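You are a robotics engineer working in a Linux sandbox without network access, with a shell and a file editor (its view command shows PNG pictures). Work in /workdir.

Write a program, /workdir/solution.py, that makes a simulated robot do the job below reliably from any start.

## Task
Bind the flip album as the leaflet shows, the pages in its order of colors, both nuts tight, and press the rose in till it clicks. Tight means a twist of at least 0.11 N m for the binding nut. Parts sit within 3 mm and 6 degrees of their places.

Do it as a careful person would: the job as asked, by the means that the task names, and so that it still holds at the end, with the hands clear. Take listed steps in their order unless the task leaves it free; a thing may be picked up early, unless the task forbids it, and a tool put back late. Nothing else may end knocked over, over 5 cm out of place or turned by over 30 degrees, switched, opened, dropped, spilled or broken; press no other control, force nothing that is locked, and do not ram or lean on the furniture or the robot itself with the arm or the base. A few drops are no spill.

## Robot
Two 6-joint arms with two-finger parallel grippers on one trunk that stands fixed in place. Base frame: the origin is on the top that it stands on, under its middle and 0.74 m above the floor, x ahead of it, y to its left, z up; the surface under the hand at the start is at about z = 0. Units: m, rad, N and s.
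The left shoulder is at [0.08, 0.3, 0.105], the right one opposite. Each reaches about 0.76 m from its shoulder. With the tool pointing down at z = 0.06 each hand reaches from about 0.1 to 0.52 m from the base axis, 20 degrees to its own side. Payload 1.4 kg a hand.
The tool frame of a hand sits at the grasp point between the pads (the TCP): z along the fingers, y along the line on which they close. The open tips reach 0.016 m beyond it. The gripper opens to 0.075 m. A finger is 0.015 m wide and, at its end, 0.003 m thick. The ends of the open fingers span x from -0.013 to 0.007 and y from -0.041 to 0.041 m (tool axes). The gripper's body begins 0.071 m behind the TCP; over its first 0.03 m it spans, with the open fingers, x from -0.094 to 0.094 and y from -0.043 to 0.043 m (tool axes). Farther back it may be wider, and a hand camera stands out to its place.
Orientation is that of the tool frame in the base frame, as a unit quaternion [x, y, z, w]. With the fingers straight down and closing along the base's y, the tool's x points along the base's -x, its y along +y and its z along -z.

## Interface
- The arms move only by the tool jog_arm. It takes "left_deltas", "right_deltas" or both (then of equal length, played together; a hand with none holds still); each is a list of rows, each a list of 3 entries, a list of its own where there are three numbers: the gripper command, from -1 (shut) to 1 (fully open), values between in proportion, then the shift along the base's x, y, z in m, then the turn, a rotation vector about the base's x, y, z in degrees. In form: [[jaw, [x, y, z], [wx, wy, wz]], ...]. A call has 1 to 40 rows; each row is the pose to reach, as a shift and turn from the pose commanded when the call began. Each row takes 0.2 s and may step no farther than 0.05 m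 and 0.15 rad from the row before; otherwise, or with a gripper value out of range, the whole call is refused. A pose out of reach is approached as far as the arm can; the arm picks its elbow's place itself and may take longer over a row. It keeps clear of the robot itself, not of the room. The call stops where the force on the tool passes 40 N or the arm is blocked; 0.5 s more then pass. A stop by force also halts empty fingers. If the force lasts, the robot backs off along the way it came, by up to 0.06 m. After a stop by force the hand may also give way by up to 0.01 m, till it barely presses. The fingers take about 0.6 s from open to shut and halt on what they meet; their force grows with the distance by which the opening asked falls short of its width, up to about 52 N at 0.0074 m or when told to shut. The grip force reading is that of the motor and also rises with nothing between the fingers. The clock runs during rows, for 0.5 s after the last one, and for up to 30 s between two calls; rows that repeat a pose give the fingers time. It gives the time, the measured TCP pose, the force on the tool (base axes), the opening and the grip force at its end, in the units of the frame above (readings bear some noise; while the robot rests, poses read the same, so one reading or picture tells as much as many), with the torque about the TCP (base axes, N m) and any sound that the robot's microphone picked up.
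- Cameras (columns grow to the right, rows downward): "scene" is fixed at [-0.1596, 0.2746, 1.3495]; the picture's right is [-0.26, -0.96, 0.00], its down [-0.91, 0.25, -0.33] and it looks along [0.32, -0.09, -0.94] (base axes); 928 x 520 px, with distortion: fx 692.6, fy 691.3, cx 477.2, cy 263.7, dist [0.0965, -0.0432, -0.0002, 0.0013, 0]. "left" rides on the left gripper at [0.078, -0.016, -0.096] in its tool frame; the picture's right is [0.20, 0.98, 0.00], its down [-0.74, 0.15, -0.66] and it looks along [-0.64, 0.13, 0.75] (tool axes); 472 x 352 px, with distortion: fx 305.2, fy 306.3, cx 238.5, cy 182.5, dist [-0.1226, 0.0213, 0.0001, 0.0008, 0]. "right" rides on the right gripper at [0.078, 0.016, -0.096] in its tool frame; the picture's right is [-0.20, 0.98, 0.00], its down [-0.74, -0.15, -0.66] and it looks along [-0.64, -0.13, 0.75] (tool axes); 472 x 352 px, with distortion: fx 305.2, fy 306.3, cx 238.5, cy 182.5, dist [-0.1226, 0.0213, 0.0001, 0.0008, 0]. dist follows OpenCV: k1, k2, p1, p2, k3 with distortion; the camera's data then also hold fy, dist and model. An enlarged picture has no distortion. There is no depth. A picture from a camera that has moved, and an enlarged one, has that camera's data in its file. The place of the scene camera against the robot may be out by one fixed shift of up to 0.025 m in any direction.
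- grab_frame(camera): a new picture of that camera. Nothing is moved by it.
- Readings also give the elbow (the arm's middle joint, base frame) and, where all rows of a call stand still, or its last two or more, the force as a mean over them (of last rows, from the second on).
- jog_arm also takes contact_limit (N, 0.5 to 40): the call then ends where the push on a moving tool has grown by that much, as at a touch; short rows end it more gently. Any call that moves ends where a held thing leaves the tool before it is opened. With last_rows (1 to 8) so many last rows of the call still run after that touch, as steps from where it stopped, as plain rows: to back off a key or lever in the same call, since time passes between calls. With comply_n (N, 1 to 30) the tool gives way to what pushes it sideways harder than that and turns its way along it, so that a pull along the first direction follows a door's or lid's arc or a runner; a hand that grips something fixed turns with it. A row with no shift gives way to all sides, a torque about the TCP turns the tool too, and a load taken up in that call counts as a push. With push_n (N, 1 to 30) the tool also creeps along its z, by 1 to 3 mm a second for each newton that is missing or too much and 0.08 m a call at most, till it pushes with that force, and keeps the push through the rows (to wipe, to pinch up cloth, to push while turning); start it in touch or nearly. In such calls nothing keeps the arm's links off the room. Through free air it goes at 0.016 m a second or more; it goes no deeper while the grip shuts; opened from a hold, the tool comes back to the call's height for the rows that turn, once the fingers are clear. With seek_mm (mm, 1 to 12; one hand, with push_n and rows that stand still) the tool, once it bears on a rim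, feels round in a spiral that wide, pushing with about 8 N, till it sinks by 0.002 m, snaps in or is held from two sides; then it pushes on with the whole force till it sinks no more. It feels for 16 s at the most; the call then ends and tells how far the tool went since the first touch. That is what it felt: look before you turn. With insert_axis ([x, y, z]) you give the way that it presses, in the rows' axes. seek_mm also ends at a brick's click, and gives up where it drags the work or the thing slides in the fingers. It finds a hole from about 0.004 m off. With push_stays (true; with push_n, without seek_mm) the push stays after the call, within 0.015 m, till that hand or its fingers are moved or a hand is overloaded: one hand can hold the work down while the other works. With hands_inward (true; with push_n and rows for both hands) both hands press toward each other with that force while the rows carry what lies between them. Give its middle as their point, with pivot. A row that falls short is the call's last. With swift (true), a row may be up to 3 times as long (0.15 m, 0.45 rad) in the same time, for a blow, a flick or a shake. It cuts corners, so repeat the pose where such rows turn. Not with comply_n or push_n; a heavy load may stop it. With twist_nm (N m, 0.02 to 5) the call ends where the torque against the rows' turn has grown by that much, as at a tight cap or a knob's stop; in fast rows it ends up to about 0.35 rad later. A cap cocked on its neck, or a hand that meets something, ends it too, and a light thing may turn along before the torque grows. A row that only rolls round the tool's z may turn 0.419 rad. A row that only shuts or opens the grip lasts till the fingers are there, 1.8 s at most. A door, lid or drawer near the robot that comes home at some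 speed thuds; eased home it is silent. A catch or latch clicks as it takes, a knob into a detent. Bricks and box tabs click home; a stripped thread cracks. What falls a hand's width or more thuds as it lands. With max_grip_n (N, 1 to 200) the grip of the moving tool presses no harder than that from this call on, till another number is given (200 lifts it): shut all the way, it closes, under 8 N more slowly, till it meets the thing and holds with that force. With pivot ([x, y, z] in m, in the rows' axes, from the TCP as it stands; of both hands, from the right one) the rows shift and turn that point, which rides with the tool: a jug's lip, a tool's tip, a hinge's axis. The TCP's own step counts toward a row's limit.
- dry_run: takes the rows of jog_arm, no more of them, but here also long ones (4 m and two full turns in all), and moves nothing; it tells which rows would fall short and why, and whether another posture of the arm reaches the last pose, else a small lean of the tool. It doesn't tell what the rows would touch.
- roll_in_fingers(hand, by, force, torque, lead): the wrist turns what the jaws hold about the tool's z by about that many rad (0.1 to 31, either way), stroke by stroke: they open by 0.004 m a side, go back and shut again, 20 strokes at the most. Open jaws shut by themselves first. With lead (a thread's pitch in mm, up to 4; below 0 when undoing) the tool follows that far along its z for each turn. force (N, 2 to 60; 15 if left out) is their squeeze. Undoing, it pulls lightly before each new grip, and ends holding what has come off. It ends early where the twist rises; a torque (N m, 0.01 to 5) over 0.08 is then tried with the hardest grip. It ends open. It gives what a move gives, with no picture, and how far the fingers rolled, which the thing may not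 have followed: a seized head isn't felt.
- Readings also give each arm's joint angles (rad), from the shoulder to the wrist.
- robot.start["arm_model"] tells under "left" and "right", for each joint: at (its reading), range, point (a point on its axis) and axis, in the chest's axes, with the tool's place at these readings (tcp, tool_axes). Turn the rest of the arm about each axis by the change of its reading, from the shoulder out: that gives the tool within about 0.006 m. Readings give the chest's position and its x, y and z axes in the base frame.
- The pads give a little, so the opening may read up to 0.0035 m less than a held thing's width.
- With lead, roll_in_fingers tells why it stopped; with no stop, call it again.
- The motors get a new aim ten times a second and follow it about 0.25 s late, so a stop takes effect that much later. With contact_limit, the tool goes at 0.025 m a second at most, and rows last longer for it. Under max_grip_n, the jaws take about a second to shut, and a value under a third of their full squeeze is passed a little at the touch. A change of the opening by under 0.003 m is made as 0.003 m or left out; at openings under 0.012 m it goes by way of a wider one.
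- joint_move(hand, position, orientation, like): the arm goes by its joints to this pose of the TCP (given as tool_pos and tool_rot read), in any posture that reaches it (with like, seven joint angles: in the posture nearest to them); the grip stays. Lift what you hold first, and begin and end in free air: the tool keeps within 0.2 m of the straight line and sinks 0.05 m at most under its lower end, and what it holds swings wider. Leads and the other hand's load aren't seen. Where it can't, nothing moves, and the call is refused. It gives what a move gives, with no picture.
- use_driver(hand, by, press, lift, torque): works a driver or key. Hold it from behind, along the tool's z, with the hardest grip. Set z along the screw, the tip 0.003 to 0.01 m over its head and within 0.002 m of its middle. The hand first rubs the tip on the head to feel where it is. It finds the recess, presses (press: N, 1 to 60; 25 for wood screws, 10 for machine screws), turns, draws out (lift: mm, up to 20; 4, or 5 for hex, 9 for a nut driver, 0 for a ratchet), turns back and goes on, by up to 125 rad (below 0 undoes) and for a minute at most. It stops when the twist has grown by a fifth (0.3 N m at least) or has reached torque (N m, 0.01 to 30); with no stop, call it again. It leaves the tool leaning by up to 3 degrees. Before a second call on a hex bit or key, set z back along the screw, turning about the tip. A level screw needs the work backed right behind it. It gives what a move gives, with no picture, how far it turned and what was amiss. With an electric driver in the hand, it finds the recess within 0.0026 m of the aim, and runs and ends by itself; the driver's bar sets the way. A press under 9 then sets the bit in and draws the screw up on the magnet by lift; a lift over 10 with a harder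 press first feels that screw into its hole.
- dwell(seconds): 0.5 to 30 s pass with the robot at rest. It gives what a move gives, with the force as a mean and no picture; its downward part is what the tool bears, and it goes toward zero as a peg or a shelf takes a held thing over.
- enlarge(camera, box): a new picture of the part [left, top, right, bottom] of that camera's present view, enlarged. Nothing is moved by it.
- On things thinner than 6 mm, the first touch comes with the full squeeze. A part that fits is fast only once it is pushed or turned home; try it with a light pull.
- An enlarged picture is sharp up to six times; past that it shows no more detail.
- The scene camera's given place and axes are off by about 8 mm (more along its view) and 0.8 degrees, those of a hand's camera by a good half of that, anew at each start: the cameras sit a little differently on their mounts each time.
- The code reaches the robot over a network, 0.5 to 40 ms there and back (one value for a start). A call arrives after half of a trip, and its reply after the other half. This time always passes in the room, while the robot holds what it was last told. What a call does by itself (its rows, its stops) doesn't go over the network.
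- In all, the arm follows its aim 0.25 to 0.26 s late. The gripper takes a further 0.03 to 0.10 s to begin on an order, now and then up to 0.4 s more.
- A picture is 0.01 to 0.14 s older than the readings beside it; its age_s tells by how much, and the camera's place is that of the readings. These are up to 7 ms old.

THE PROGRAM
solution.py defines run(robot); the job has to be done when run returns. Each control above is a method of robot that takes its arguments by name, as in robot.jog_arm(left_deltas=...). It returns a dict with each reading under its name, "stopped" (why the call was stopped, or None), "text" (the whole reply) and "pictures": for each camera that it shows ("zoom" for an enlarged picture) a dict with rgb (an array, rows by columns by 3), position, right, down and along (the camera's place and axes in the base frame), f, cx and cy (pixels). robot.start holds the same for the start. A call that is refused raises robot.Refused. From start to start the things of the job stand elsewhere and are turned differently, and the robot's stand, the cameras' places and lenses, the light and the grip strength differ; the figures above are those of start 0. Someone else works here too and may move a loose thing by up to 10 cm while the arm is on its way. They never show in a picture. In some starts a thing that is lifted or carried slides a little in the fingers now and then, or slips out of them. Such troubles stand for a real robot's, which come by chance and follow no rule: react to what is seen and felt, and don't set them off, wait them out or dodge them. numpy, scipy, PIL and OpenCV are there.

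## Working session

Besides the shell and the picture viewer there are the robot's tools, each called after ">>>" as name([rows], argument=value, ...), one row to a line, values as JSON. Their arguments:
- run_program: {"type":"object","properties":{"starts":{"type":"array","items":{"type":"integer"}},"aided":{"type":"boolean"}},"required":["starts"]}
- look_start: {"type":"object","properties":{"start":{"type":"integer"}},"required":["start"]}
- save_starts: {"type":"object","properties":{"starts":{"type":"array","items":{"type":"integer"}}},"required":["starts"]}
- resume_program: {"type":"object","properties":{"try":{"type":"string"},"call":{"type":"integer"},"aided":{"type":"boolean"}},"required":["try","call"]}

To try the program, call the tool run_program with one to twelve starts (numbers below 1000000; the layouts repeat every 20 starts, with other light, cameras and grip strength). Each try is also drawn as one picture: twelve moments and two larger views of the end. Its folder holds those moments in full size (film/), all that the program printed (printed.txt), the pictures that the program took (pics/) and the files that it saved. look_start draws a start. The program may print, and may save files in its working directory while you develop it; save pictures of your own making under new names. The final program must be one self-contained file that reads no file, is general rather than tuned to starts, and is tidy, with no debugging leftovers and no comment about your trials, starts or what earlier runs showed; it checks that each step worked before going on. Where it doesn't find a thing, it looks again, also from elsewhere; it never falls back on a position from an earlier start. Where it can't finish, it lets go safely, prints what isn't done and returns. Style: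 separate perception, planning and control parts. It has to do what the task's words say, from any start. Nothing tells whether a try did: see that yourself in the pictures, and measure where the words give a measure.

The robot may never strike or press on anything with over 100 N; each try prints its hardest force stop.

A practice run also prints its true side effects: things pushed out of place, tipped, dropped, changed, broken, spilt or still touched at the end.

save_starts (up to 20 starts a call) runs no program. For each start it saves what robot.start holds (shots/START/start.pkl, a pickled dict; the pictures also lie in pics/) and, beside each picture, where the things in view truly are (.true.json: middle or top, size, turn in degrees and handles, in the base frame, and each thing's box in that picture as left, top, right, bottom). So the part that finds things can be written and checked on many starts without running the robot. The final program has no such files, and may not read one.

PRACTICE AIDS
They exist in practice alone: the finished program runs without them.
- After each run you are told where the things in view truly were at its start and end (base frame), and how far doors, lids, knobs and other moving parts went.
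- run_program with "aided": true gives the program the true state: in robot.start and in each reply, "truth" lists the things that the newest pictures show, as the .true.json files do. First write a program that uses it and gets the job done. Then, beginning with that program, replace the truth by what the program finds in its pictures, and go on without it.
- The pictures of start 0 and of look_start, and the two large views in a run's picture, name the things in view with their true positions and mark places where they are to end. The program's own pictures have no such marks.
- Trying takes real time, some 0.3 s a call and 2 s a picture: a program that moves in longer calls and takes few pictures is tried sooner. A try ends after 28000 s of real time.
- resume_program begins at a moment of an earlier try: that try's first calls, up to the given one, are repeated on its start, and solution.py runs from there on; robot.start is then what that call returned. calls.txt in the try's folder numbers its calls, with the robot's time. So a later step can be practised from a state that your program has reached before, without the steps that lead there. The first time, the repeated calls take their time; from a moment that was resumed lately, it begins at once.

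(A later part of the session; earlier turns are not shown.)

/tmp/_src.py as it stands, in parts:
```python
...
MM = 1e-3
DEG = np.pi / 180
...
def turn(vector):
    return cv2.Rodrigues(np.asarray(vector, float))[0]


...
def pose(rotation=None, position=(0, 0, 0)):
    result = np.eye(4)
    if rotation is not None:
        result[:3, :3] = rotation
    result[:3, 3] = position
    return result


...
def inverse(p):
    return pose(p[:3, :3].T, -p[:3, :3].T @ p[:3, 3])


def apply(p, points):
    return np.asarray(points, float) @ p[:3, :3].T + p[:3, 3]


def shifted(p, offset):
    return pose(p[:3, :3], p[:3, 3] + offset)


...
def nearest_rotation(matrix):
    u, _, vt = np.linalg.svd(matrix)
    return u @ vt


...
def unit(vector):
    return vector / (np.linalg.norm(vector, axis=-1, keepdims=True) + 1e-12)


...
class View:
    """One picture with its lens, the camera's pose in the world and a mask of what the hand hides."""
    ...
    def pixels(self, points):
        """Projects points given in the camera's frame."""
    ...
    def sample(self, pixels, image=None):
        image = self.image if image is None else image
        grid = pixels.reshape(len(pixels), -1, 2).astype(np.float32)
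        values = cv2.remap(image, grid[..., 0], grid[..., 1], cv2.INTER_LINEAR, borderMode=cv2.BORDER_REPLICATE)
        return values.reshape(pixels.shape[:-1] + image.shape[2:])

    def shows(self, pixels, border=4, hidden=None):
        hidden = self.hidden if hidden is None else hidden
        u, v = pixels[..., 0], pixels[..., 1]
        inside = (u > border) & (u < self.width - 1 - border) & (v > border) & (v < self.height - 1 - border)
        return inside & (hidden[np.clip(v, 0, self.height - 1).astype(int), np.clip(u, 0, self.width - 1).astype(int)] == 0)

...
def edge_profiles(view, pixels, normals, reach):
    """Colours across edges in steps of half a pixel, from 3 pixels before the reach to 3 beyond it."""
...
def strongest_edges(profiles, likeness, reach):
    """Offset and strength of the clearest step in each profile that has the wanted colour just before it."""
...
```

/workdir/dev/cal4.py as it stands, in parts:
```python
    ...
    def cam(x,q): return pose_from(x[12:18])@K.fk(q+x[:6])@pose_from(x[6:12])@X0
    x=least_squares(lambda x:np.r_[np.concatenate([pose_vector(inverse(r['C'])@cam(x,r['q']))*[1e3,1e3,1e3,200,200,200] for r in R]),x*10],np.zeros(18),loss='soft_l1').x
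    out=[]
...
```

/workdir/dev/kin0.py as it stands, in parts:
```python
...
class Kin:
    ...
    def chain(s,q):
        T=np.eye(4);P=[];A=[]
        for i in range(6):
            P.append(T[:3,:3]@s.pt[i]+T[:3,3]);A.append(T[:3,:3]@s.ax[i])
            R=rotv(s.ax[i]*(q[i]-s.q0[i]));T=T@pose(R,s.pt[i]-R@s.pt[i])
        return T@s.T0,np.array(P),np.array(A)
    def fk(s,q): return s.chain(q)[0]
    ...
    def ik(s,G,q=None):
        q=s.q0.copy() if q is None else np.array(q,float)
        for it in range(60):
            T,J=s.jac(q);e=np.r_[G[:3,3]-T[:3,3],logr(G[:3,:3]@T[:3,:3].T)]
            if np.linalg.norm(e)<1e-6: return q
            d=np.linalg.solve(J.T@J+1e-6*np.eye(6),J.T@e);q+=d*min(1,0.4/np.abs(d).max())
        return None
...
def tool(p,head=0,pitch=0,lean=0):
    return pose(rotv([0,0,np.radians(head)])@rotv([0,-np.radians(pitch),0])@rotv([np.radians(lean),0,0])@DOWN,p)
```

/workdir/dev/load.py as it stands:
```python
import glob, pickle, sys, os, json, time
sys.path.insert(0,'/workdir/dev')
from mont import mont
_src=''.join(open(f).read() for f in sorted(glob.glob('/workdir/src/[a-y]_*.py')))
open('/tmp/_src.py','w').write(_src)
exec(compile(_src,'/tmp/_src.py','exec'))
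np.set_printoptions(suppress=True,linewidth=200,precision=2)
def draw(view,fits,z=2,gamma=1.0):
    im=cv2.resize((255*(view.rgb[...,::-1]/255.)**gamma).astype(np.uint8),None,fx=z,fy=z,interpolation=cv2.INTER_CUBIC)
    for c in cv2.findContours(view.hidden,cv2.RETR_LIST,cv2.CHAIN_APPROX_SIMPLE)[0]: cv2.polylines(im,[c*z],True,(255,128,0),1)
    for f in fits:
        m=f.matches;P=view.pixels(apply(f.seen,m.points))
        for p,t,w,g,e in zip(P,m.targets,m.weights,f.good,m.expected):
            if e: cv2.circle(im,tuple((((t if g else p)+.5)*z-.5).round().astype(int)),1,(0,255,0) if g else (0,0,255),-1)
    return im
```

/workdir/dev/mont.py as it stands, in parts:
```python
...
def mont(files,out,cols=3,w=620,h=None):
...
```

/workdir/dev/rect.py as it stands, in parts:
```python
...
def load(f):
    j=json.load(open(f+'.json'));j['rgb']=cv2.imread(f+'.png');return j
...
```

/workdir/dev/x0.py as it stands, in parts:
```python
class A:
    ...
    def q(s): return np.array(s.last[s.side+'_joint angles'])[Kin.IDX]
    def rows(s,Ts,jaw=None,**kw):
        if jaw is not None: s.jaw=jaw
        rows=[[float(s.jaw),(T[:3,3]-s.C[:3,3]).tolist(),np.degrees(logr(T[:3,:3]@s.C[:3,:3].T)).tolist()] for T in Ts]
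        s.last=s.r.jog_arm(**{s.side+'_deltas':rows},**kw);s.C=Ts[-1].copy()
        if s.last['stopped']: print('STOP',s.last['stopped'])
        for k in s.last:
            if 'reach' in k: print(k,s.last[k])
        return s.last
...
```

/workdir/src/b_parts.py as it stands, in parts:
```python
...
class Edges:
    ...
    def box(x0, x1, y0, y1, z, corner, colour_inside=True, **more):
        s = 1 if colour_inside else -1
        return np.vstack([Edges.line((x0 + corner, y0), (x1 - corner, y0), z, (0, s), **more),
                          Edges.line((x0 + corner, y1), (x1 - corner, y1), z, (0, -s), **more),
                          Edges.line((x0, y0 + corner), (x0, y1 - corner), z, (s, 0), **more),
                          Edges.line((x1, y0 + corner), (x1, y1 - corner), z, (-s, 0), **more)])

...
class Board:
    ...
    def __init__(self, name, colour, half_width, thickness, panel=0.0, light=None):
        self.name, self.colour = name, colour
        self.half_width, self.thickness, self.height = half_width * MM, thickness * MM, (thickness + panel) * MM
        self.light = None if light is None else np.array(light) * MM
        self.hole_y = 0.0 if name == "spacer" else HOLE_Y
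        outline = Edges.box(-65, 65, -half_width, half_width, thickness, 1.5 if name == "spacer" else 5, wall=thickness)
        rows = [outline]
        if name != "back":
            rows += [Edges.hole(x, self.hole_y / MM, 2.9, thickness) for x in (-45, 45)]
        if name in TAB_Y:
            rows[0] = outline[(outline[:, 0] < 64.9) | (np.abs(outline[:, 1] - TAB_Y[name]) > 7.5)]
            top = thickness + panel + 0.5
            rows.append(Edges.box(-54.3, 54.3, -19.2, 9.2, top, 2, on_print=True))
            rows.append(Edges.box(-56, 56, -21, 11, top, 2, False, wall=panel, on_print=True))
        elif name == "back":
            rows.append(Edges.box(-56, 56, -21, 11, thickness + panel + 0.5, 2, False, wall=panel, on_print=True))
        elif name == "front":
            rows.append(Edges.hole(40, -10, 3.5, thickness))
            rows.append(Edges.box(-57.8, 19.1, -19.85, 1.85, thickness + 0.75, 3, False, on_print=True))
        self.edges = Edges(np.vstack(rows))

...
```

```bash
cd /workdir && P=runs/007_start16/pics && python3 dev/mont.py v/a.png 3 472 $P/004_left.png $P/010_left.png $P/015_left.png $P/005_zoom.png $P/016_zoom.png $P/021_zoom.png; cat dev/mont.py; python3 - <<'E'
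import pickle
s=pickle.load(open('/workdir/shots/0/start.pkl','rb'))
print(s.keys()); print(s['arm_model']['left']); print(s['text'][:1500])
E
```

```text
import sys, cv2, numpy as np, os
def mont(files,out,cols=3,w=620,h=None):
    ims=[cv2.imread(f) if isinstance(f,str) else f for f in files]
    ims=[cv2.resize(i,(w,int(w*i.shape[0]/i.shape[1])),interpolation=cv2.INTER_CUBIC if w>i.shape[1] else cv2.INTER_AREA) for i in ims]
    h=max(i.shape[0] for i in ims);rows=(len(ims)+cols-1)//cols
    M=np.zeros((rows*h,cols*w,3),np.uint8)
    for k,i in enumerate(ims):
        if isinstance(files[k],str): cv2.putText(i,os.path.basename(files[k])[:-4],(4,16),0,0.5,(0,255,255),1)
        M[k//cols*h:k//cols*h+i.shape[0],k%cols*w:k%cols*w+w]=i
    cv2.imwrite(out,M)
if __name__=='__main__': mont(sys.argv[4:],sys.argv[1],int(sys.argv[2]),int(sys.argv[3]))
dict_keys(['stopped', 'text', 'time', 'left_tool_pos', 'left_tool_rot', 'left_wrist_force', 'left_wrist_torque', 'left_opening', 'left_grip_force', 'left_joint angles', 'left_elbow', 'right_tool_pos', 'right_tool_rot', 'right_wrist_force', 'right_wrist_torque', 'right_opening', 'right_grip_force', 'right_joint angles', 'right_elbow', 'chest position', 'chest axes', 'pictures', 'arm_model'])
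{'at': [0.00873, 0.43267, 0.0, 1.30184, 1.41372, 1.56451, 0.00838], 'range': [[-2.58309, 3.01942], [-1.53589, 2.05949], [0.0, 0.0], [0.03491, 3.05433], [-1.53589, 1.53589], [0.03491, 3.10669], [-2.05949, 2.05949]], 'point': [[0.06, 0.3, -0.0409], [0.08, 0.2998, 0.0], [0.08, 0.2998, 0.0], [0.1907, 0.2988, 0.2397], [0.4422, 0.2966, 0.259], [0.4812, 0.2963, 0.1847], [0.4414, 0.2964, 0.1497]], 'axis': [[0.0, 0.0, -1.0], [0.0088, 1.0, 0.0], [0.0, 0.0, 0.0], [0.0088, 1.0, 0.0], [0.0088, 1.0, 0.0], [0.9999, -0.0088, -0.0067], [0.0067, 0.0062, 1.0]], 'slides': [False, False, False, False, False, False, False], 'tcp': [0.3966, 0.2956, 0.019], 'tool_axes': [[-1.0, 0.0005, 0.0067], [0.0005, 1.0, -0.0062], [-0.0067, -0.0062, -1.0]]}
time: 0.0
left_tool_pos: [0.3965, 0.2956, 0.1239]
left_tool_rot: [0.0, 1.0, -0.004, -0.003]
left_wrist_force: [0.4, -0.5, -0.5]
left_wrist_torque: [0.0, -0.02, 0.03]
left_opening: 0.075
left_grip_force: 0.0
left_joint angles: [0.009, 0.433, 0.0, 1.302, 1.414, 1.564, 0.009]
left_elbow: [0.1909, 0.2991, 0.345]
right_tool_pos: [0.3965, -0.2961, 0.1244]
right_tool_rot: [-0.009, 1.0, 0.004, -0.009]
right_wrist_force: [0.8, 0.2, -0.2]
right_wrist_torque: [0.03, 0.01, 0.03]
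right_opening: 0.075
right_grip_force: 0.0
right_joint angles: [0.009, 0.443, 0.0, 1.286, 1.429, 1.562, -0.009]
right_elbow: [0.193, -0.299, 0.343]
chest position: [-0.0, -0.0002, 0.1051]
chest axes: [[1.0, 0.0, 0.0], [0.0, 1.0, 0.0], [0.0, 0.0, 1.0]]
```

View /workdir/v/a.png

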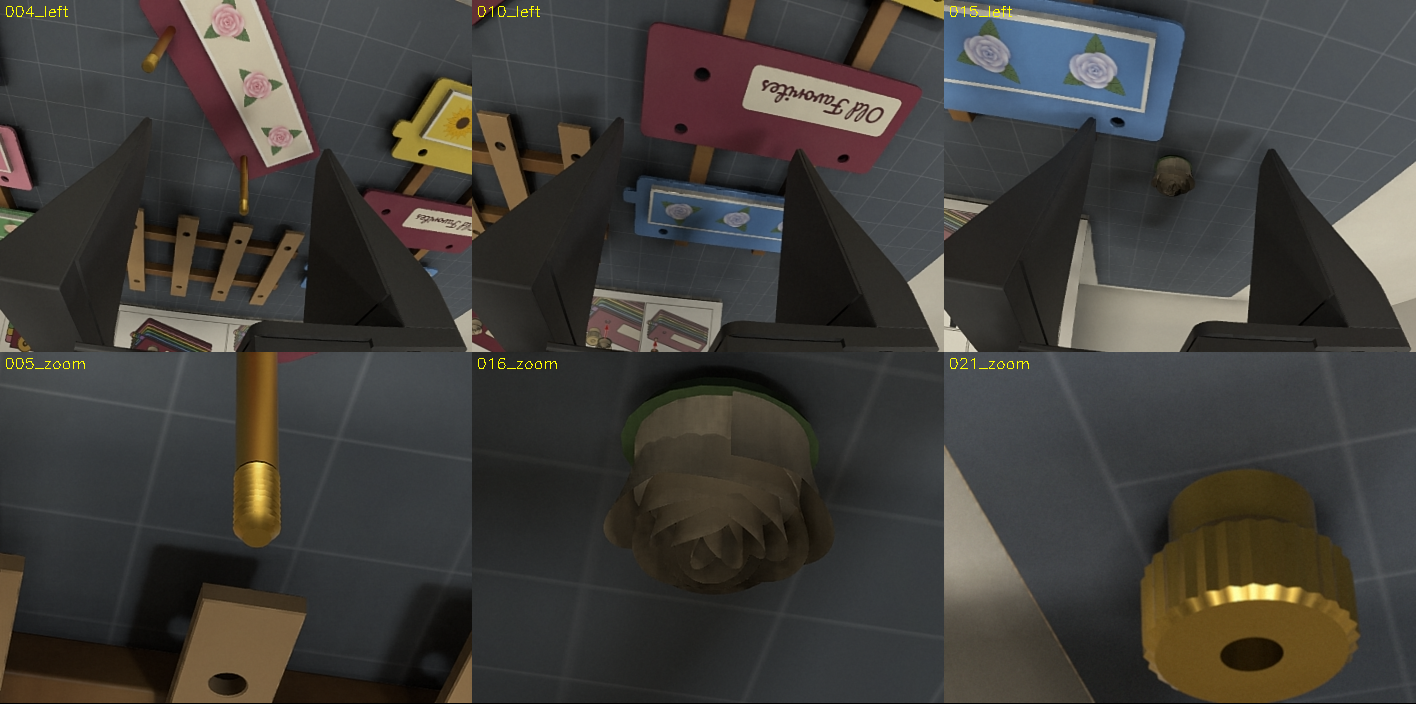

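```bash
cd /workdir && sed -i 's/Edges.box(-54.3, 54.3, -19.2, 9.2, top/Edges.box(-54.3, 54.3, -21.8, 7.0, top/; s/Edges.box(-56, 56, -21, 11, top/Edges.box(-56, 56, -23.5, 8.7, top/; s/Edges.hole(40, -10, 3.5/Edges.hole(40, -10, 3.2/; s/Edges.box(-57.8, 19.1, -19.85, 1.85, thickness + 0.75/Edges.box(-57.1, 19.1, -20.05, 2.15, thickness + 0.6/' src/b_parts.py && python3 dev/cal4.py runs/006_start1 runs/006_start12 runs/006_start16 2>&1 | tail -50
python3 - <<'E'
import sys; sys.path.insert(0,'/workdir/dev')
from load import *
D=pickle.load(open('runs/006_start12/out.pkl','rb'))
F=[o for o in D['out'] if o['tag']=='fing']
print([o['last']['left_opening'] for o in F])
ims=[(255*(o['pic']['rgb'][...,::-1]/255.)**0.55).astype(np.uint8) for o in F]
mont([ims[0],ims[2],ims[3],ims[4]],'v/a.png',2,708)
E
```

```text
runs/006_start1 [618. 683. 872.] 0.32181673355708806
runs/006_start12 [521.  660.3 834.5] 0.3362500485991845
runs/006_start16 [630.  688.1 992. ] 0.32974239793523785
front 0 ['hole0'] 0 2581 out -0.09 dz 0.01 mad 0.14
front 0 ['hole1'] 0 892 out 0.00 dz 0.02 mad 0.14
front 1 [0.0, -20.0] 0 2869 out 0.06 dz -0.05 mad 0.10
front 1 [0.0, 2.2] 0 2867 out -0.09 dz 0.01 mad 0.06
front 1 [-57.1, 0.0] 0 500 out 0.04 dz 0.13 mad 0.07
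front 1 [19.1, 0.0] 0 612 out -0.00 dz 0.05 mad 0.09
page 0 ['hole0'] 0 4195 out 0.07 dz 0.11 mad 0.17
page 1 [0.0, -21.8] 0 6614 out 0.08 dz -0.15 mad 0.11
page 1 [0.0, -23.5] 0 3482 out -0.27 dz 0.05 mad 0.13
page 1 [0.0, -23.5] 1 3273 out 0.68 dz -0.38 mad 0.54
page 1 [0.0, 7.0] 0 6347 out -0.71 dz 0.03 mad 0.17
page 1 [0.0, 8.7] 0 5785 out 0.64 dz -0.35 mad 0.13
page 1 [0.0, 8.7] 1 836 out 0.91 dz 0.90 mad 0.41
page 1 [-54.3, 0.0] 0 1343 out -0.06 dz -0.08 mad 0.15
page 1 [-56.0, 0.0] 0 856 out 0.07 dz -0.32 mad 0.16
page 1 [-56.0, 0.0] 1 655 out 0.10 dz 3.32 mad 0.25
page 1 [54.3, 0.0] 0 1220 out 0.04 dz -0.19 mad 0.28
page 1 [56.0, 0.0] 0 1280 out 0.15 dz -0.08 mad 0.16
page 1 [56.0, 0.0] 1 185 out 0.55 dz 0.22 mad 0.25
purple 0 ['hole0'] 0 962 out 0.07 dz 0.12 mad 0.20
purple 1 [0.0, -21.8] 0 1470 out -0.01 dz 0.14 mad 0.13
purple 1 [0.0, -23.5] 0 1510 out -0.26 dz 0.11 mad 0.11
purple 1 [0.0, 7.0] 0 1717 out -0.58 dz 0.11 mad 0.15
purple 1 [0.0, 8.7] 0 1816 out 0.38 dz 0.04 mad 0.11
purple 1 [-54.3, 0.0] 0 253 out -0.05 dz 0.17 mad 0.09
purple 1 [-56.0, 0.0] 0 310 out -0.01 dz -0.03 mad 0.08
purple 1 [54.3, 0.0] 0 152 out -0.00 dz 0.10 mad 0.15
purple 1 [56.0, 0.0] 0 180 out -0.04 dz -0.15 mad 0.11
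spacer 0 ['hole0'] 0 1705 out 0.06 dz 0.07 mad 0.14
[0.0749, 0.0562, 0.0378, 0.0191, 0.0]
```

View /workdir/v/a.png

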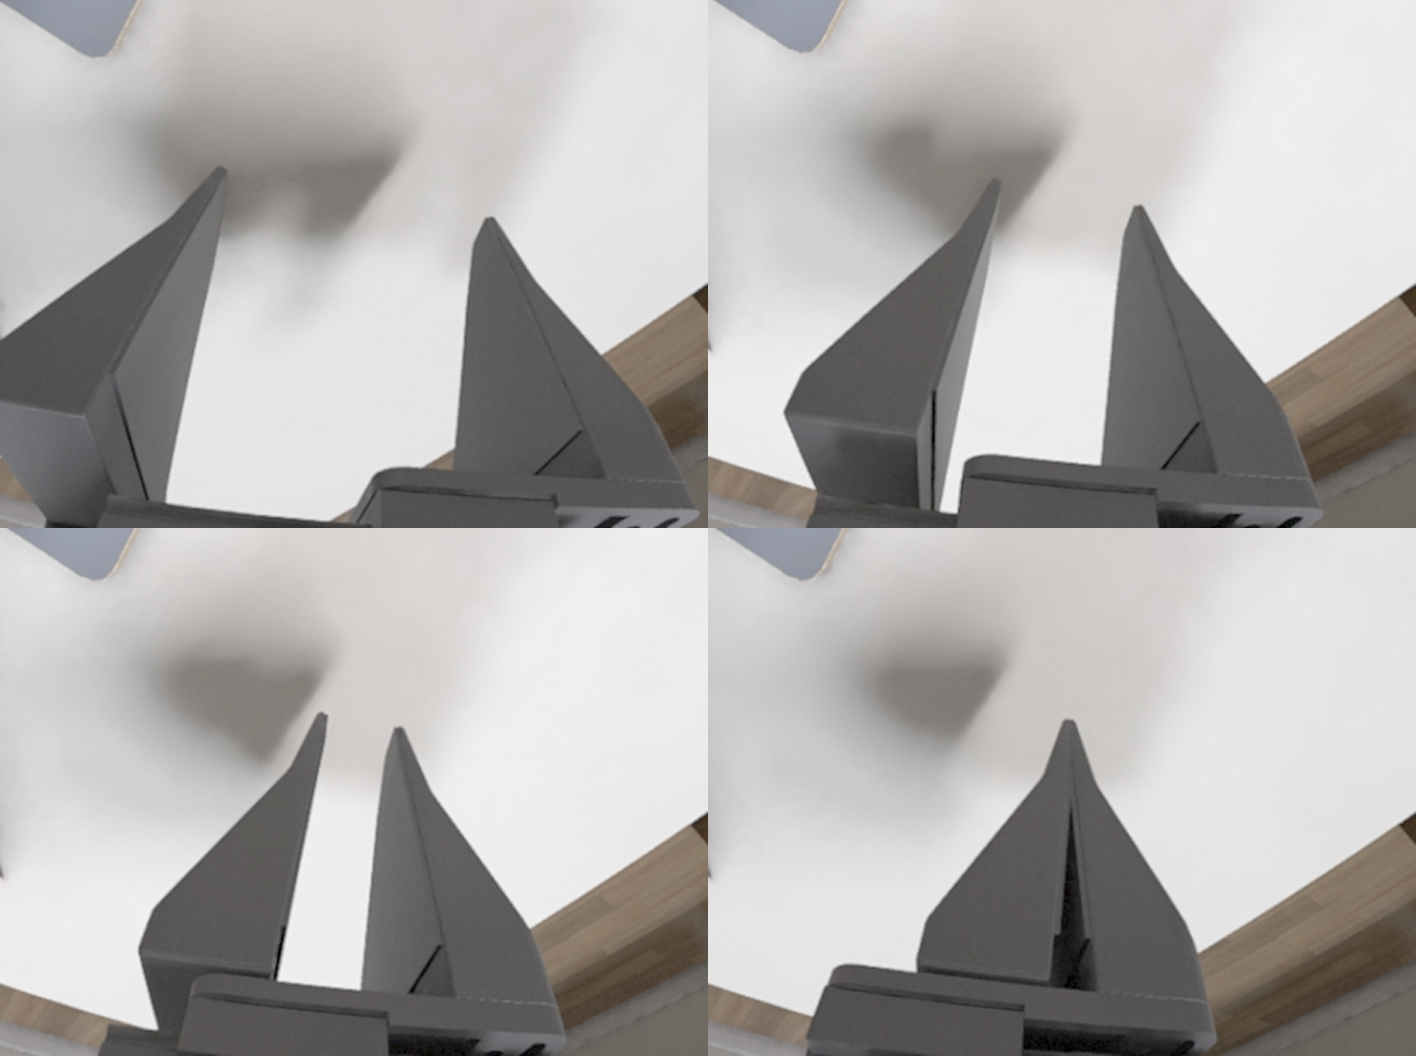

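```bash
cd /workdir && python3 - <<'E'
import re
s=open('src/b_parts.py').read()
s=s.replace("Edges.box(-54.3, 54.3, -21.8, 7.0, top","Edges.box(-54.3, 54.3, -21.8, 7.7, top").replace("Edges.box(-56, 56, -23.5, 8.7, top","Edges.box(-56, 56, -23.3, 9.3, top")
open('src/b_parts.py','w').write(s)
E
cat > dev/fing1.py <<'E'
from load import *
from scipy.optimize import least_squares
X0=pose(nearest_rotation(np.array([[.2025,.9793,0],[-.7388,.1528,-.6565],[-.643,.133,.7543]]).T),[.0783,-.0162,-.096])
D=pickle.load(open('runs/006_start12/out.pkl','rb'));F=[o for o in D['out'] if o['tag']=='fing'];V=View(F[0]['pic'])
# vertices: 0 k3,1 k2,2 k1,3 tipout,4 tipin,5 farknee,6 farbase
obs=[(3,-1,.0749,218,168),(2,-1,.0749,172,218),(3,-1,.0191,319,185),(2,-1,.0191,290,242),(1,-1,.0191,153,384),(0,-1,.0191,139,422),
(3,-1,0,356,192),(2,-1,0,336,248),(1,-1,0,220,392),(0,-1,0,210,434),(3,1,0,366,193),(2,1,0,389,258),(1,1,0,479,398),(0,1,0,489,445),
(3,1,.0749,494,219),(4,1,.0749,487,218),(5,1,.0749,473,246),(2,1,.0749,536,283),(1,1,.0749,646,410),(0,1,.0749,680,481),(4,-1,.0749,226,170),(5,-1,.0749,224,197),(5,1,.0191,386,228)]
def vert(P,s,o): return np.c_[P[:,0],s*(P[:,1]+o/2),P[:,2]]
def f(x):
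    P=x[:18].reshape(6,3);X=shifted(X0,[0,x[18],0])
    return np.concatenate([V.pixels(apply(inverse(X),vert(P,s,o)[i]))-(np.array([u,v])+.5)/1.5+.5 for i,s,o,u,v in obs])
s=least_squares(f,np.zeros(19));print(s.x[:18].reshape(6,3)*1e3,s.x[18]*1e3,s.fun.std())
P0=np.vstack([s.x[:18].reshape(6,3),[-.05,.003,-.04]])
# silhouettes
data=[]
for k,run in enumerate((12,1,16)):
    D=pickle.load(open('runs/006_start%d/out.pkl'%run,'rb'))
    for o in D['out']:
        if o['tag']=='fing': data.append((k,o['last']['left_opening'],View(o['pic'])))
def cam(x,k): 
    e=x[21+6*k:27+6*k];return pose(turn(e[3:])@X0[:3,:3],X0[:3,3]+e[:3])
def samples(P,s,o):
    Q=vert(P,s,o);idx=[(i,t) for i in range(6) for t in np.linspace(.12,.88,[4,14,8,1,3,16][i])]
    i=np.array([a for a,b in idx]);t=np.array([b for a,b in idx])[:,None]
    return Q[i]*(1-t)+Q[i+1]*t,Q[i+1]-Q[i],i
x=np.r_[P0.ravel(),np.zeros(18)];x[22]=s.x[18]
for k in (1,2):
    best=[]
    Vk=[d for d in data if d[0]==k][0][2];g=Vk.image.mean(2)
    for dx in np.arange(-12,13,1.):
      for dy in np.arange(-12,13,1.):
        for dz in (-6,-3,0,3,6):
            X=inverse(shifted(X0,np.array([dx,dy,dz])*MM));sc=0
            for sg in(-1,1):
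                p,d,i=samples(P0,sg,.075);px=Vk.pixels(apply(X,p));al=unit(Vk.pixels(apply(X,p+d*.01))-px);n=np.c_[al[:,1],-al[:,0]]*-sg
                m=(i>0)&(i<5);sc+=(Vk.sample((px+2*n)[:,None],g)-Vk.sample((px-2*n)[:,None],g))[m].sum()
            best.append((sc,dx,dy,dz))
    x[21+6*k:24+6*k]=np.array(max(best)[1:])*MM;print(max(best))
for reach in (8,6,4,3,2,2):
    M=[]
    for k,o,Vk in data:
        for sg in (-1,1):
            X=inverse(cam(x,k));p,d,i=samples(x[:21].reshape(7,3),sg,o);px=Vk.pixels(apply(X,p));al=unit(Vk.pixels(apply(X,p+d*.01))-px);n=np.c_[al[:,1],-al[:,0]]*-sg
            pr=edge_profiles(Vk,px,n,reach);lk=(pr.mean(2)<70)*1.0;off,st=strongest_edges(pr,lk,reach)
            ok=(st>15)&Vk.shows(px)&(px[:,1]<285)&((i<4)|(o>(.05 if sg<0 else .015)))
            M.append((k,o,Vk,sg,px+n*off[:,None],n,ok))
    def g(x):
        r=[(((Vk.pixels(apply(inverse(cam(x,k)),samples(x[:21].reshape(7,3),sg,o)[0]))-t)*n).sum(1))[ok] for k,o,Vk,sg,t,n,ok in M]
        e=x[21:].reshape(3,6)
        return np.r_[np.concatenate(r),e[:,3:].ravel()*60,e[:,[0,2]].mean(0)*3000,(x[:21]-P0.ravel())*150]
    s=least_squares(g,x,loss='cauchy',f_scale=reach/4);x=s.x
    print(reach,len(s.fun),np.median(np.abs(s.fun)))
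print(x[:21].reshape(7,3)*1e3);e=x[21:].reshape(3,6);print(e[:,:3]*1e3,e[:,3:]/DEG)
ims=[]
for j in (0,3,5,10):
    k,o,Vk=data[j];im=cv2.resize((255*(Vk.rgb[...,::-1]/255.)**.55).astype(np.uint8),None,fx=2,fy=2)
    for sg in(-1,1): cv2.polylines(im,[((Vk.pixels(apply(inverse(cam(x,k)),vert(x[:21].reshape(7,3),sg,o)))+.5)*2).astype(np.int32)],False,(0,0,255),1)
    ims.append(im)
mont(ims,'v/a.png',2,600)
E
python3 dev/fing1.py
```

```text
[[ 13.69  22.87 -61.11]
 [  9.76  24.22 -49.25]
 [ 15.64   5.84 -14.86]
 [ 15.59   1.21  10.93]
 [ 17.65  -2.48   6.87]
 [  4.21   0.    13.42]] 2.7968984980223484 3.6385234394345694
(np.float32(4208.66), np.float64(2.0), np.float64(-1.0), -6)
(np.float32(4562.2725), np.float64(2.0), np.float64(1.0), -3)
8 1065 0.43443119995264134
6 1007 0.38890420495831046
4 1022 0.3542933396027579
3 980 0.20770764880743187
2 962 0.17533144280636279
2 978 0.15536878866956128
[[ 10.82  25.32 -60.86]
 [ 11.78  25.12 -52.88]
 [ 12.15   7.4  -10.82]
 [ 11.95   3.49  11.94]
 [ 14.35   0.73  18.58]
 [ -0.46  -0.54  15.24]
 [-51.04   2.64 -39.19]]
[[-1.92  1.38  0.84]
 [ 1.29 -1.07 -3.18]
 [ 0.69  1.47  2.31]] [[-0.02  0.25 -0.41]
 [ 0.14  0.06  0.25]
 [-0.1  -0.12  0.28]]
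```

View /workdir/v/a.png

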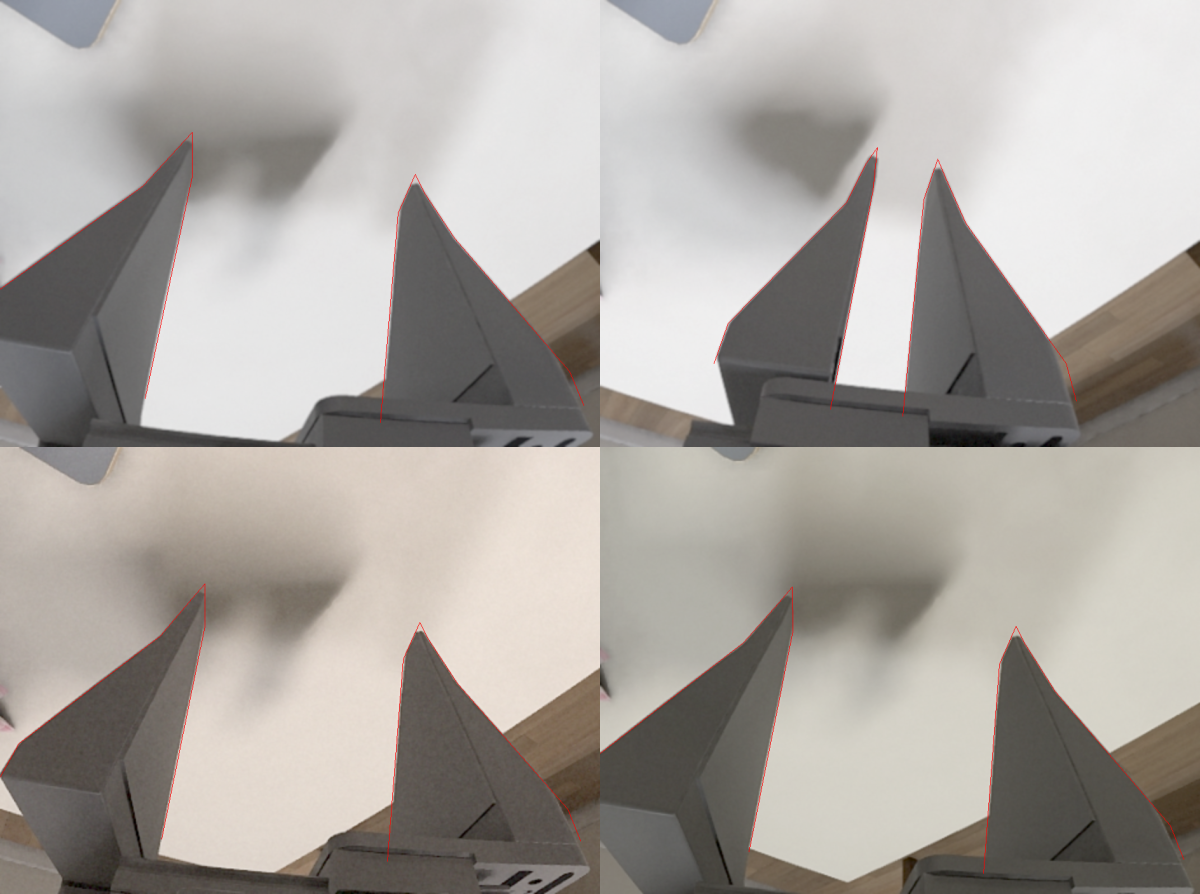

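```bash
cd /workdir && python3 - <<'E'
s=open('dev/fing1.py').read()
s=s.replace("return np.r_[np.concatenate(r),e[:,3:].ravel()*60,e[:,[0,2]].mean(0)*3000,(x[:21]-P0.ravel())*150]",
"P=x[:21].reshape(7,3);c=np.r_[P[3,0]-.0067,P[4,0]-.0067,P[3,2]-.016,P[4,2]-.016,P[5,2]-.016,P[4,1],P[5,1]]*2e4*(reach<5)\n        return np.r_[np.concatenate(r),e[:,3:].ravel()*60,c,(x[:21]-P0.ravel())*20]")
s=s.replace("[4,14,8,1,3,16][i]","[4,14,8,2,4,16][i]").replace("loss='cauchy'","loss='soft_l1'").replace("(8,6,4,3,2,2)","(8,6,5,4,3,2,2)")
s=s.replace("for j in (0,3,5,10)","for j in (0,5)").replace("ims.append(im)","ims.append(im[180:480,200:760])")
open('dev/fing1.py','w').write(s)
E
python3 dev/fing1.py
```

```text
[[ 13.69  22.87 -61.11]
 [  9.76  24.22 -49.25]
 [ 15.64   5.84 -14.86]
 [ 15.59   1.21  10.93]
 [ 17.65  -2.48   6.87]
 [  4.21   0.    13.42]] 2.7968984980223484 3.6385234394345694
(np.float32(4366.6953), np.float64(2.0), np.float64(-1.0), -6)
(np.float32(4678.307), np.float64(2.0), np.float64(1.0), -3)
8 1102 0.4532665489464036
6 1041 0.4109262140747795
5 949 0.418777260051713
4 1077 0.3915424226940446
3 1011 0.36028739286609657
2 1157 0.3476772637433463
2 1112 0.3403608282789851
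[[  5.2   -4.82  22.81]
 [  8.44  16.47 -37.31]
 [  8.03   6.77 -12.72]
 [  6.72   2.59  16.  ]
 [  6.68  -0.    16.  ]
 [ -7.53  -0.01  16.  ]
 [-44.44   1.76 -28.61]]
[[-6.83  2.82  0.52]
 [-3.77  0.47 -3.72]
 [-4.55  2.78  1.71]] [[ 0.5   0.08 -0.09]
 [ 0.66  0.01  0.6 ]
 [ 0.36 -0.07  0.59]]
```

View /workdir/v/a.png

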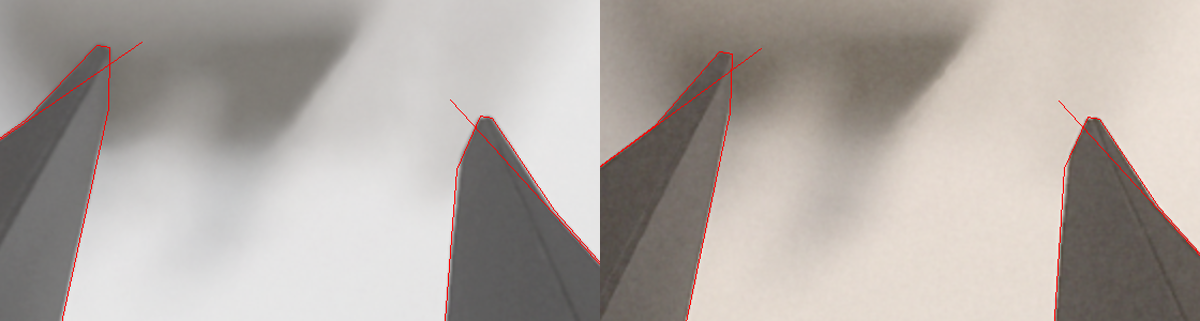

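```bash
cd /workdir && cat > dev/fing2.py <<'E'
from load import *
from scipy.optimize import least_squares
X0=pose(nearest_rotation(np.array([[.2025,.9793,0],[-.7388,.1528,-.6565],[-.643,.133,.7543]]).T),[.0783,-.0162,-.096])
def vert(P,s,o): return np.c_[P[:,0],s*(P[:,1]+o/2),P[:,2]]
data=[]
for k,run in enumerate((12,1,16)):
    D=pickle.load(open('runs/006_start%d/out.pkl'%run,'rb'))
    for o in D['out']:
        if o['tag']=='fing': data.append((k,o['last']['left_opening'],View(o['pic'])))
def model(x): return np.array([[x[0],x[1],-50],[x[2],x[3],x[4]],[6.7,x[5],16],[6.7,x[6],16],[x[7],x[8],16],[x[9],x[10],-38]])*MM
def cam(x,k): 
    e=x[11+6*k:17+6*k];return pose(turn(e[3:]*DEG)@X0[:3,:3],X0[:3,3]+e[:3]*MM)
def samples(P,s,o):
    Q=vert(P,s,o);idx=[(i,t) for i in range(5) for t in np.linspace(*[(.15,.9,14),(.15,.88,9),(.45,.55,2),(.25,.8,4),(.1,.8,16)][i])]
    i=np.array([a for a,b in idx]);t=np.array([b for a,b in idx])[:,None]
    return Q[i]*(1-t)+Q[i+1]*t,Q[i+1]-Q[i],i
x=np.r_[6.5,24.7,6.8,7.4,-9.5,2.7,0,-6,-.3,-56,2.6, -7.2,1.4,1.8,0,0,0, -4,-1,-2.2,0,0,0, -4.6,1.5,3.3,0,0,0]
for reach in (5,4,3,2,2):
    M=[]
    for k,o,Vk in data:
        for sg in (-1,1):
            X=inverse(cam(x,k));p,d,i=samples(model(x),sg,o);px=Vk.pixels(apply(X,p));al=unit(Vk.pixels(apply(X,p+d*.01))-px);n=np.c_[al[:,1],-al[:,0]]*-sg
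            pr=edge_profiles(Vk,px,n,reach);lk=(pr.mean(2)<70)*1.0;off,st=strongest_edges(pr,lk,reach)
            ok=(st>15)&Vk.shows(px)&(px[:,1]<285)&((i<3)|(o>(.05 if sg<0 else .015)))
            M.append((k,o,Vk,sg,px+n*off[:,None],n,ok))
    def g(x):
        r=[(((Vk.pixels(apply(inverse(cam(x,k)),samples(model(x),sg,o)[0]))-t)*n).sum(1))[ok] for k,o,Vk,sg,t,n,ok in M]
        return np.r_[np.concatenate(r),x[11:].reshape(3,6)[:,3:].ravel(),x[[6,8]]*2]
    s=least_squares(g,x,loss='soft_l1',f_scale=reach/4);x=s.x
    print(reach,len(s.fun),np.median(np.abs(s.fun)))
print(model(x)*1e3);print(x[11:].reshape(3,6))
E
python3 dev/fing2.py
```

```text
5 1053 0.3919955288354535
4 1073 0.3748894615826561
3 1070 0.35509090195370785
2 1067 0.31716456428163853
2 1064 0.3212176786846621
[[  7.97  22.07 -50.  ]
 [  7.58   6.83 -12.11]
 [  6.7    2.46  16.  ]
 [  6.7   -0.    16.  ]
 [ -6.36  -0.31  16.  ]
 [-53.89   2.23 -38.  ]]
[[-7.17  2.46  0.84  0.34  0.11 -0.15]
 [-4.05  0.09 -3.26  0.5  -0.01  0.53]
 [-4.84  2.39  2.11  0.2  -0.08  0.5 ]]
```

```bash
cd /workdir && cat >> dev/fing2.py <<'E'
for k,o,Vk,sg,t,n,ok in M:
    if k: continue
    p,d,i=samples(model(x),sg,o);r=((Vk.pixels(apply(inverse(cam(x,k)),p))-t)*n).sum(1)
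    print(o,sg,[ (r[ok&(i==j)][[0,-1]].round(1).tolist() if (ok&(i==j)).any() else None) for j in range(5)])
E
python3 dev/fing2.py | tail -10
```

```text
0.0749 -1 [[0.3, 0.0], [0.1, -0.3], [-0.4, -0.3], None, [0.4, 0.4]]
0.0749 1 [[0.5, 0.4], [0.6, 0.2], [-0.2, -0.0], [-0.5, -0.1], [0.7, 0.1]]
0.0562 -1 [[0.2, 0.1], [0.3, 0.3], None, None, [0.0, -0.0]]
0.0562 1 [[0.2, 0.3], [0.5, 0.2], [-0.2, -0.1], [-0.6, -0.1], [0.2, 0.0]]
0.0378 -1 [[-0.9, -0.7], [-0.6, -0.6], None, None, None]
0.0378 1 [[-1.0, -0.4], [-0.3, -0.3], [-0.1, 0.2], [0.2, 0.5], [0.8, 0.6]]
0.0191 -1 [[-1.2, -0.7], [-1.0, -0.7], [-0.3, -0.1], None, None]
0.0191 1 [[-1.4, -0.7], [-0.7, -0.4], [-0.2, -0.0], [-0.0, 0.3], [0.5, 0.3]]
0.0 -1 [[1.4, 1.4], [1.3, 1.8], [0.3, -0.0], None, None]
0.0 1 [[0.6, 1.1], [1.5, 1.6], [0.0, -0.2], None, None]
```

```bash
cd /workdir && sed -n 1,40p dev/e3.py; cat > dev/lag.py <<'E'
from load import *
import kin0
for run in ('runs/006_start1','runs/006_start12','runs/006_start16'):
    D=pickle.load(open(run+'/out.pkl','rb'));K=kin0.Kin(D['start'],'left');R2=pickle.load(open(run+'/res2.pkl','rb'))['res']
    O=[o for o in D['out'] if o['tag'] in('cal','hys')];rows=[];prev=None
    for o in O:
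        l=o['last'];q=np.array(l['left_joint angles'])[K.IDX];qc=K.ik(o['C'],q)
        T,P,A=K.chain(q);com=[(P[2]+P[1])/2,(P[3]+P[2])/2,P[3],P[4],(P[5]+T[:3,3])/2];m=[1.4,1.0,.4,.4,.7]
        tau=np.array([sum(mm*np.cross(c-P[j],[0,0,-9.8])@A[j] for c,mm in list(zip(com,m))[max(j-1,0):]) for j in range(6)])
        if prev is not None: rows.append((qc-q,qc-prev,tau,o['tag']))
        prev=qc
    print(run)
    for j in range(6):
        d=np.array([(r[0][j],r[1][j],r[2][j]) for r in rows if r[3]=='cal' and abs(r[1][j])>.06])
        if len(d)<6: print(j,len(d));continue
        A=np.c_[np.sign(d[:,1]),d[:,2],np.sign(d[:,1])*np.abs(d[:,2]),np.ones(len(d))];x=np.linalg.solve(A.T@A+1e-2*np.eye(4),A.T@d[:,0])
        print(j,len(d),'lag,sag/Nm,lag/Nm,c mrad',x*1e3,'rms',(A@x-d[:,0]).std()*1e3,'tau',d[:,2].min().round(2),d[:,2].max().round(2))
E
python3 dev/lag.py
```

```text
import pickle
def run(robot):
    L=A(robot,'left')
    out=[]
    def rec(r,cam,tag):
        out.append(dict(tag=tag,pic=r['pictures'][cam],last={k:v for k,v in L.last.items() if k!='pictures'},C=L.C.copy()))
    def look(tag): rec(robot.grab_frame(camera='left'),'left',tag)
    th=robot.start['truth']
    fc=np.array([t['centre'] for t in th if t['name']=='front cover'][0])
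    rng=np.random.default_rng(0)
    def see(c,head,pitch,lean,d,tag):
        T=tool([0,0,0],head,pitch,lean)
        cam=T[:3,:3]@np.array([0.078,-0.016,-0.096]);ray=T[:3,:3]@np.array([-0.46,0.1,0.88])
        T[:3,3]=c-ray*d-cam
        q=L.K.ik(T,L.q())
        if L.K.margin(q)<0.04 or T[2,3]<0.085: return
        q0=L.K.ik(L.C,L.q());n=int(np.abs(q-q0).max()/0.09)+2
        Ts=[L.K.fk(q0+(q-q0)*i/n) for i in range(1,n+1)]
        for k in range(0,n,38): L.rows(Ts[k:k+38])
        look(tag);return True
    L.go(tool([0.33,0.3,0.13]))
    for c,heads in [(fc+[-0.04,0,0],(100,70,35,0,-35,-70,-95)),(fc+[-0.06,-0.2,0],(-130,-90,-45,0,45)),(fc+[-0.04,-0.37,0],(30,-10,-50,-90,-130))]:
        for h in heads:
            for k in range(3):
                for tr in range(10):
                    if see(c+np.r_[rng.uniform(-.02,.02,2),0],h,rng.uniform(-15,12)*(k>0),rng.uniform(-15,15)*(k>0 or tr>3),rng.uniform(0.19,0.24),'cal'): break
    see(fc+[-0.086,0,0],-90,0,0,0.19,'cal')
    B=L.C.copy()
    for ax in range(3):
        for sg in (1,-1):
            e=np.zeros(3);e[ax]=sg*0.015
            L.go(shift(B,e));L.go(B);look('hys')
    for ax in range(3):
        for sg in (1,-1):
            e=np.zeros(3);e[ax]=sg*0.08
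            L.go(pose(rotv(e)@B[:3,:3],B[:3,3]));L.go(B);look('hys')
    L.go(tool([0.2,0.42,0.12],0));L.go(tool([0.12,0.55,0.10],60));L.go(tool([0.12,0.55,0.06],120))
    for j in (1,0.5,0,-0.5,-1):
        L.go(L.C,jaw=j,hold=3);look('fing');rec(robot.enlarge(camera='left',box=[120,90,360,270]),'zoom','fingz')
    pickle.dump(dict(out=out,start={k:v for k,v in robot.start.items()}),open('out.pkl','wb'))
runs/006_start1
0 44 lag,sag/Nm,lag/Nm,c mrad [5.63 0.   0.   0.42] rms 2.823825342203337 tau 0.0 0.0
1 40 lag,sag/Nm,lag/Nm,c mrad [ 4.51 -0.23  0.99 -0.3 ] rms 3.0841052767010892 tau 2.42 9.84
2 43 lag,sag/Nm,lag/Nm,c mrad [ 4.02 -2.24  1.22 11.33] rms 3.8136366858418893 tau 4.6 5.44
3 38 lag,sag/Nm,lag/Nm,c mrad [ 5.72  6.41  6.79 -0.99] rms 3.1571662900512836 tau -0.31 0.49
4 48 lag,sag/Nm,lag/Nm,c mrad [ 9.46 -5.35 -5.91  0.39] rms 2.5782305200007056 tau -0.31 0.32
5 44 lag,sag/Nm,lag/Nm,c mrad [  6.47 -14.43  10.43   0.34] rms 3.2106589671545067 tau -0.04 0.04
runs/006_start12
0 39 lag,sag/Nm,lag/Nm,c mrad [ 5.43  0.    0.   -0.13] rms 3.2875815264574966 tau 0.0 0.0
1 36 lag,sag/Nm,lag/Nm,c mrad [ 4.33  0.16  0.96 -0.6 ] rms 4.15691900997096 tau 2.64 10.46
2 40 lag,sag/Nm,lag/Nm,c mrad [-5.   -0.11  3.22 -2.28] rms 5.657687421465339 tau 4.6 5.42
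3 39 lag,sag/Nm,lag/Nm,c mrad [ 6.9  -3.7   7.07  1.02] rms 4.727864770731589 tau -0.31 0.48
4 47 lag,sag/Nm,lag/Nm,c mrad [8.04 2.56 8.81 0.06] rms 2.710672292895509 tau -0.31 0.32
5 43 lag,sag/Nm,lag/Nm,c mrad [  7.58 -17.33  21.09   0.41] rms 4.002120608346009 tau -0.03 0.03
runs/006_start16
0 43 lag,sag/Nm,lag/Nm,c mrad [ 6.28  0.    0.   -0.46] rms 2.1110035569655037 tau 0.0 0.0
1 40 lag,sag/Nm,lag/Nm,c mrad [ 7.25 -0.49  0.55  2.61] rms 2.9897639148209536 tau 2.38 9.74
2 43 lag,sag/Nm,lag/Nm,c mrad [10.69  0.87 -0.07 -5.89] rms 4.031966021650845 tau 4.59 5.43
3 36 lag,sag/Nm,lag/Nm,c mrad [4.92 0.32 7.66 0.92] rms 3.7789075495962154 tau -0.31 0.49
4 47 lag,sag/Nm,lag/Nm,c mrad [ 8.24  3.2  -1.7  -0.43] rms 2.317244466356422 tau -0.31 0.33
5 44 lag,sag/Nm,lag/Nm,c mrad [  9.03 -19.75  -4.65   0.03] rms 2.616188277287725 tau -0.03 0.04
```

```bash
cd /workdir && cat > dev/e5.py <<'E'
import pickle
def run(robot):
    L=A(robot,'left');K=L.K
    out=[]
    th=robot.start['truth']
    fc=np.array([t['centre'] for t in th if t['name']=='front cover'][0])
    rng=np.random.default_rng(0)
    T=tool([fc[0]-0.06,fc[1]-0.02,0.075],-90,0)
    q0=K.ik(T,L.q());qs=K.ik(L.C,L.q())
    L.rows([K.fk(qs+(q0-qs)*i/25) for i in range(1,26)])
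    def do(tag,qs,pic=True):
        r=L.rows([K.fk(q) for q in qs])
        o=dict(tag=tag,qc=qs[-1],last={k:v for k,v in r.items() if k!='pictures'})
        if pic:
            g=robot.grab_frame(camera='left');o['pic']=g['pictures']['left'];o['after']={k:v for k,v in g.items() if k!='pictures'}
        out.append(o)
    s=np.array([1,1,-1,1,1,1.])
    for n,hold in ((1,0),(4,0),(10,2)):
        for k in range(10):
            g=q0+rng.uniform(-.006,.006,6)
            do('uni%d'%n,[g-s*.035]*3+[g-s*.035*(1-i/n) for i in range(1,n+1)]+[g]*hold)
    for k in range(10):
        g=q0+rng.uniform(-.006,.006,6)
        do('dither',[g+np.array([.02,.02,-.02,.025,.025,.025])*a*(-1)**i for i,a in enumerate(np.linspace(1,0,16))]+[g])
    do('pre',[q0-s*.04]*3+[q0-s*.02,q0])
    for k in range(1,16): do('step',[q0+s*.002*k])
    for k in range(1,16): do('back',[q0+s*(.03-.003*k)],k%2==0)
    pickle.dump(dict(out=out,start={k:v for k,v in robot.start.items()}),open('out.pkl','wb'))
E
cat dev/kin0.py dev/x0.py dev/e5.py > solution.py
```

```text
(no output)
```

>>> run_program(starts=[12], aided=true)

```text
start 12: the program ran to its end; ended at 138 s after 135 calls; force stops 0; side effects: none; picture: runs/008_start12/film.png
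truly, at the start (base frame, m): back cover middle [0.278, 0.164, 0.033], turned -72.0 degrees; spacer strip middle [0.443, 0.248, 0.017], turned -1.0 degrees; album page middle [0.342, -0.025, 0.019], turned -91.0 degrees; spacer strip middle [0.442, 0.205, 0.017], turned -1.0 degrees; album page middle [0.264, 0.347, 0.019], turned -91.0 degrees; spacer strip middle [0.441, 0.162, 0.017], turned -1.0 degrees; album page middle [0.428, -0.027, 0.019], turned -91.0 degrees; spacer strip middle [0.44, 0.119, 0.017], turned -1.0 degrees; album page middle [0.436, 0.343, 0.019], turned -91.0 degrees; spacer strip middle [0.439, 0.076, 0.017], turned -1.0 degrees; album page middle [0.256, -0.023, 0.017], turned -91.0 degrees; front cover middle [0.35, 0.349, 0.017], turned -91.0 degrees; binding nut middle [0.313, -0.169, 0.015], turned -33.0 degrees; binding nut middle [0.207, -0.183, 0.015], turned -75.0 degrees; paper rose middle [0.336, 0.432, 0.016], turned -133.0 degrees; page rest middle [0.35, 0.349, 0.011], turned -91.0 degrees
truly, at the end (base frame, m): back cover middle [0.278, 0.164, 0.033], turned -72.0 degrees; spacer strip middle [0.443, 0.248, 0.017], turned -1.0 degrees; album page middle [0.342, -0.025, 0.019], turned -91.0 degrees; spacer strip middle [0.442, 0.205, 0.017], turned -1.0 degrees; album page middle [0.264, 0.347, 0.019], turned -91.0 degrees; spacer strip middle [0.441, 0.162, 0.017], turned -1.0 degrees; album page middle [0.428, -0.027, 0.019], turned -91.0 degrees; spacer strip middle [0.44, 0.119, 0.017], turned -1.0 degrees; album page middle [0.436, 0.343, 0.019], turned -91.0 degrees; spacer strip middle [0.439, 0.076, 0.017], turned -1.0 degrees; album page middle [0.256, -0.023, 0.017], turned -91.0 degrees; front cover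 middle [0.35, 0.349, 0.017], turned -91.0 degrees; binding nut middle [0.313, -0.169, 0.015], turned -33.0 degrees; binding nut middle [0.207, -0.183, 0.015], turned -75.0 degrees; page rest middle [0.35, 0.349, 0.011], turned -91.0 degrees; rose holder middle [0.313, 0.48, 0.013], turned -91.0 degrees
```

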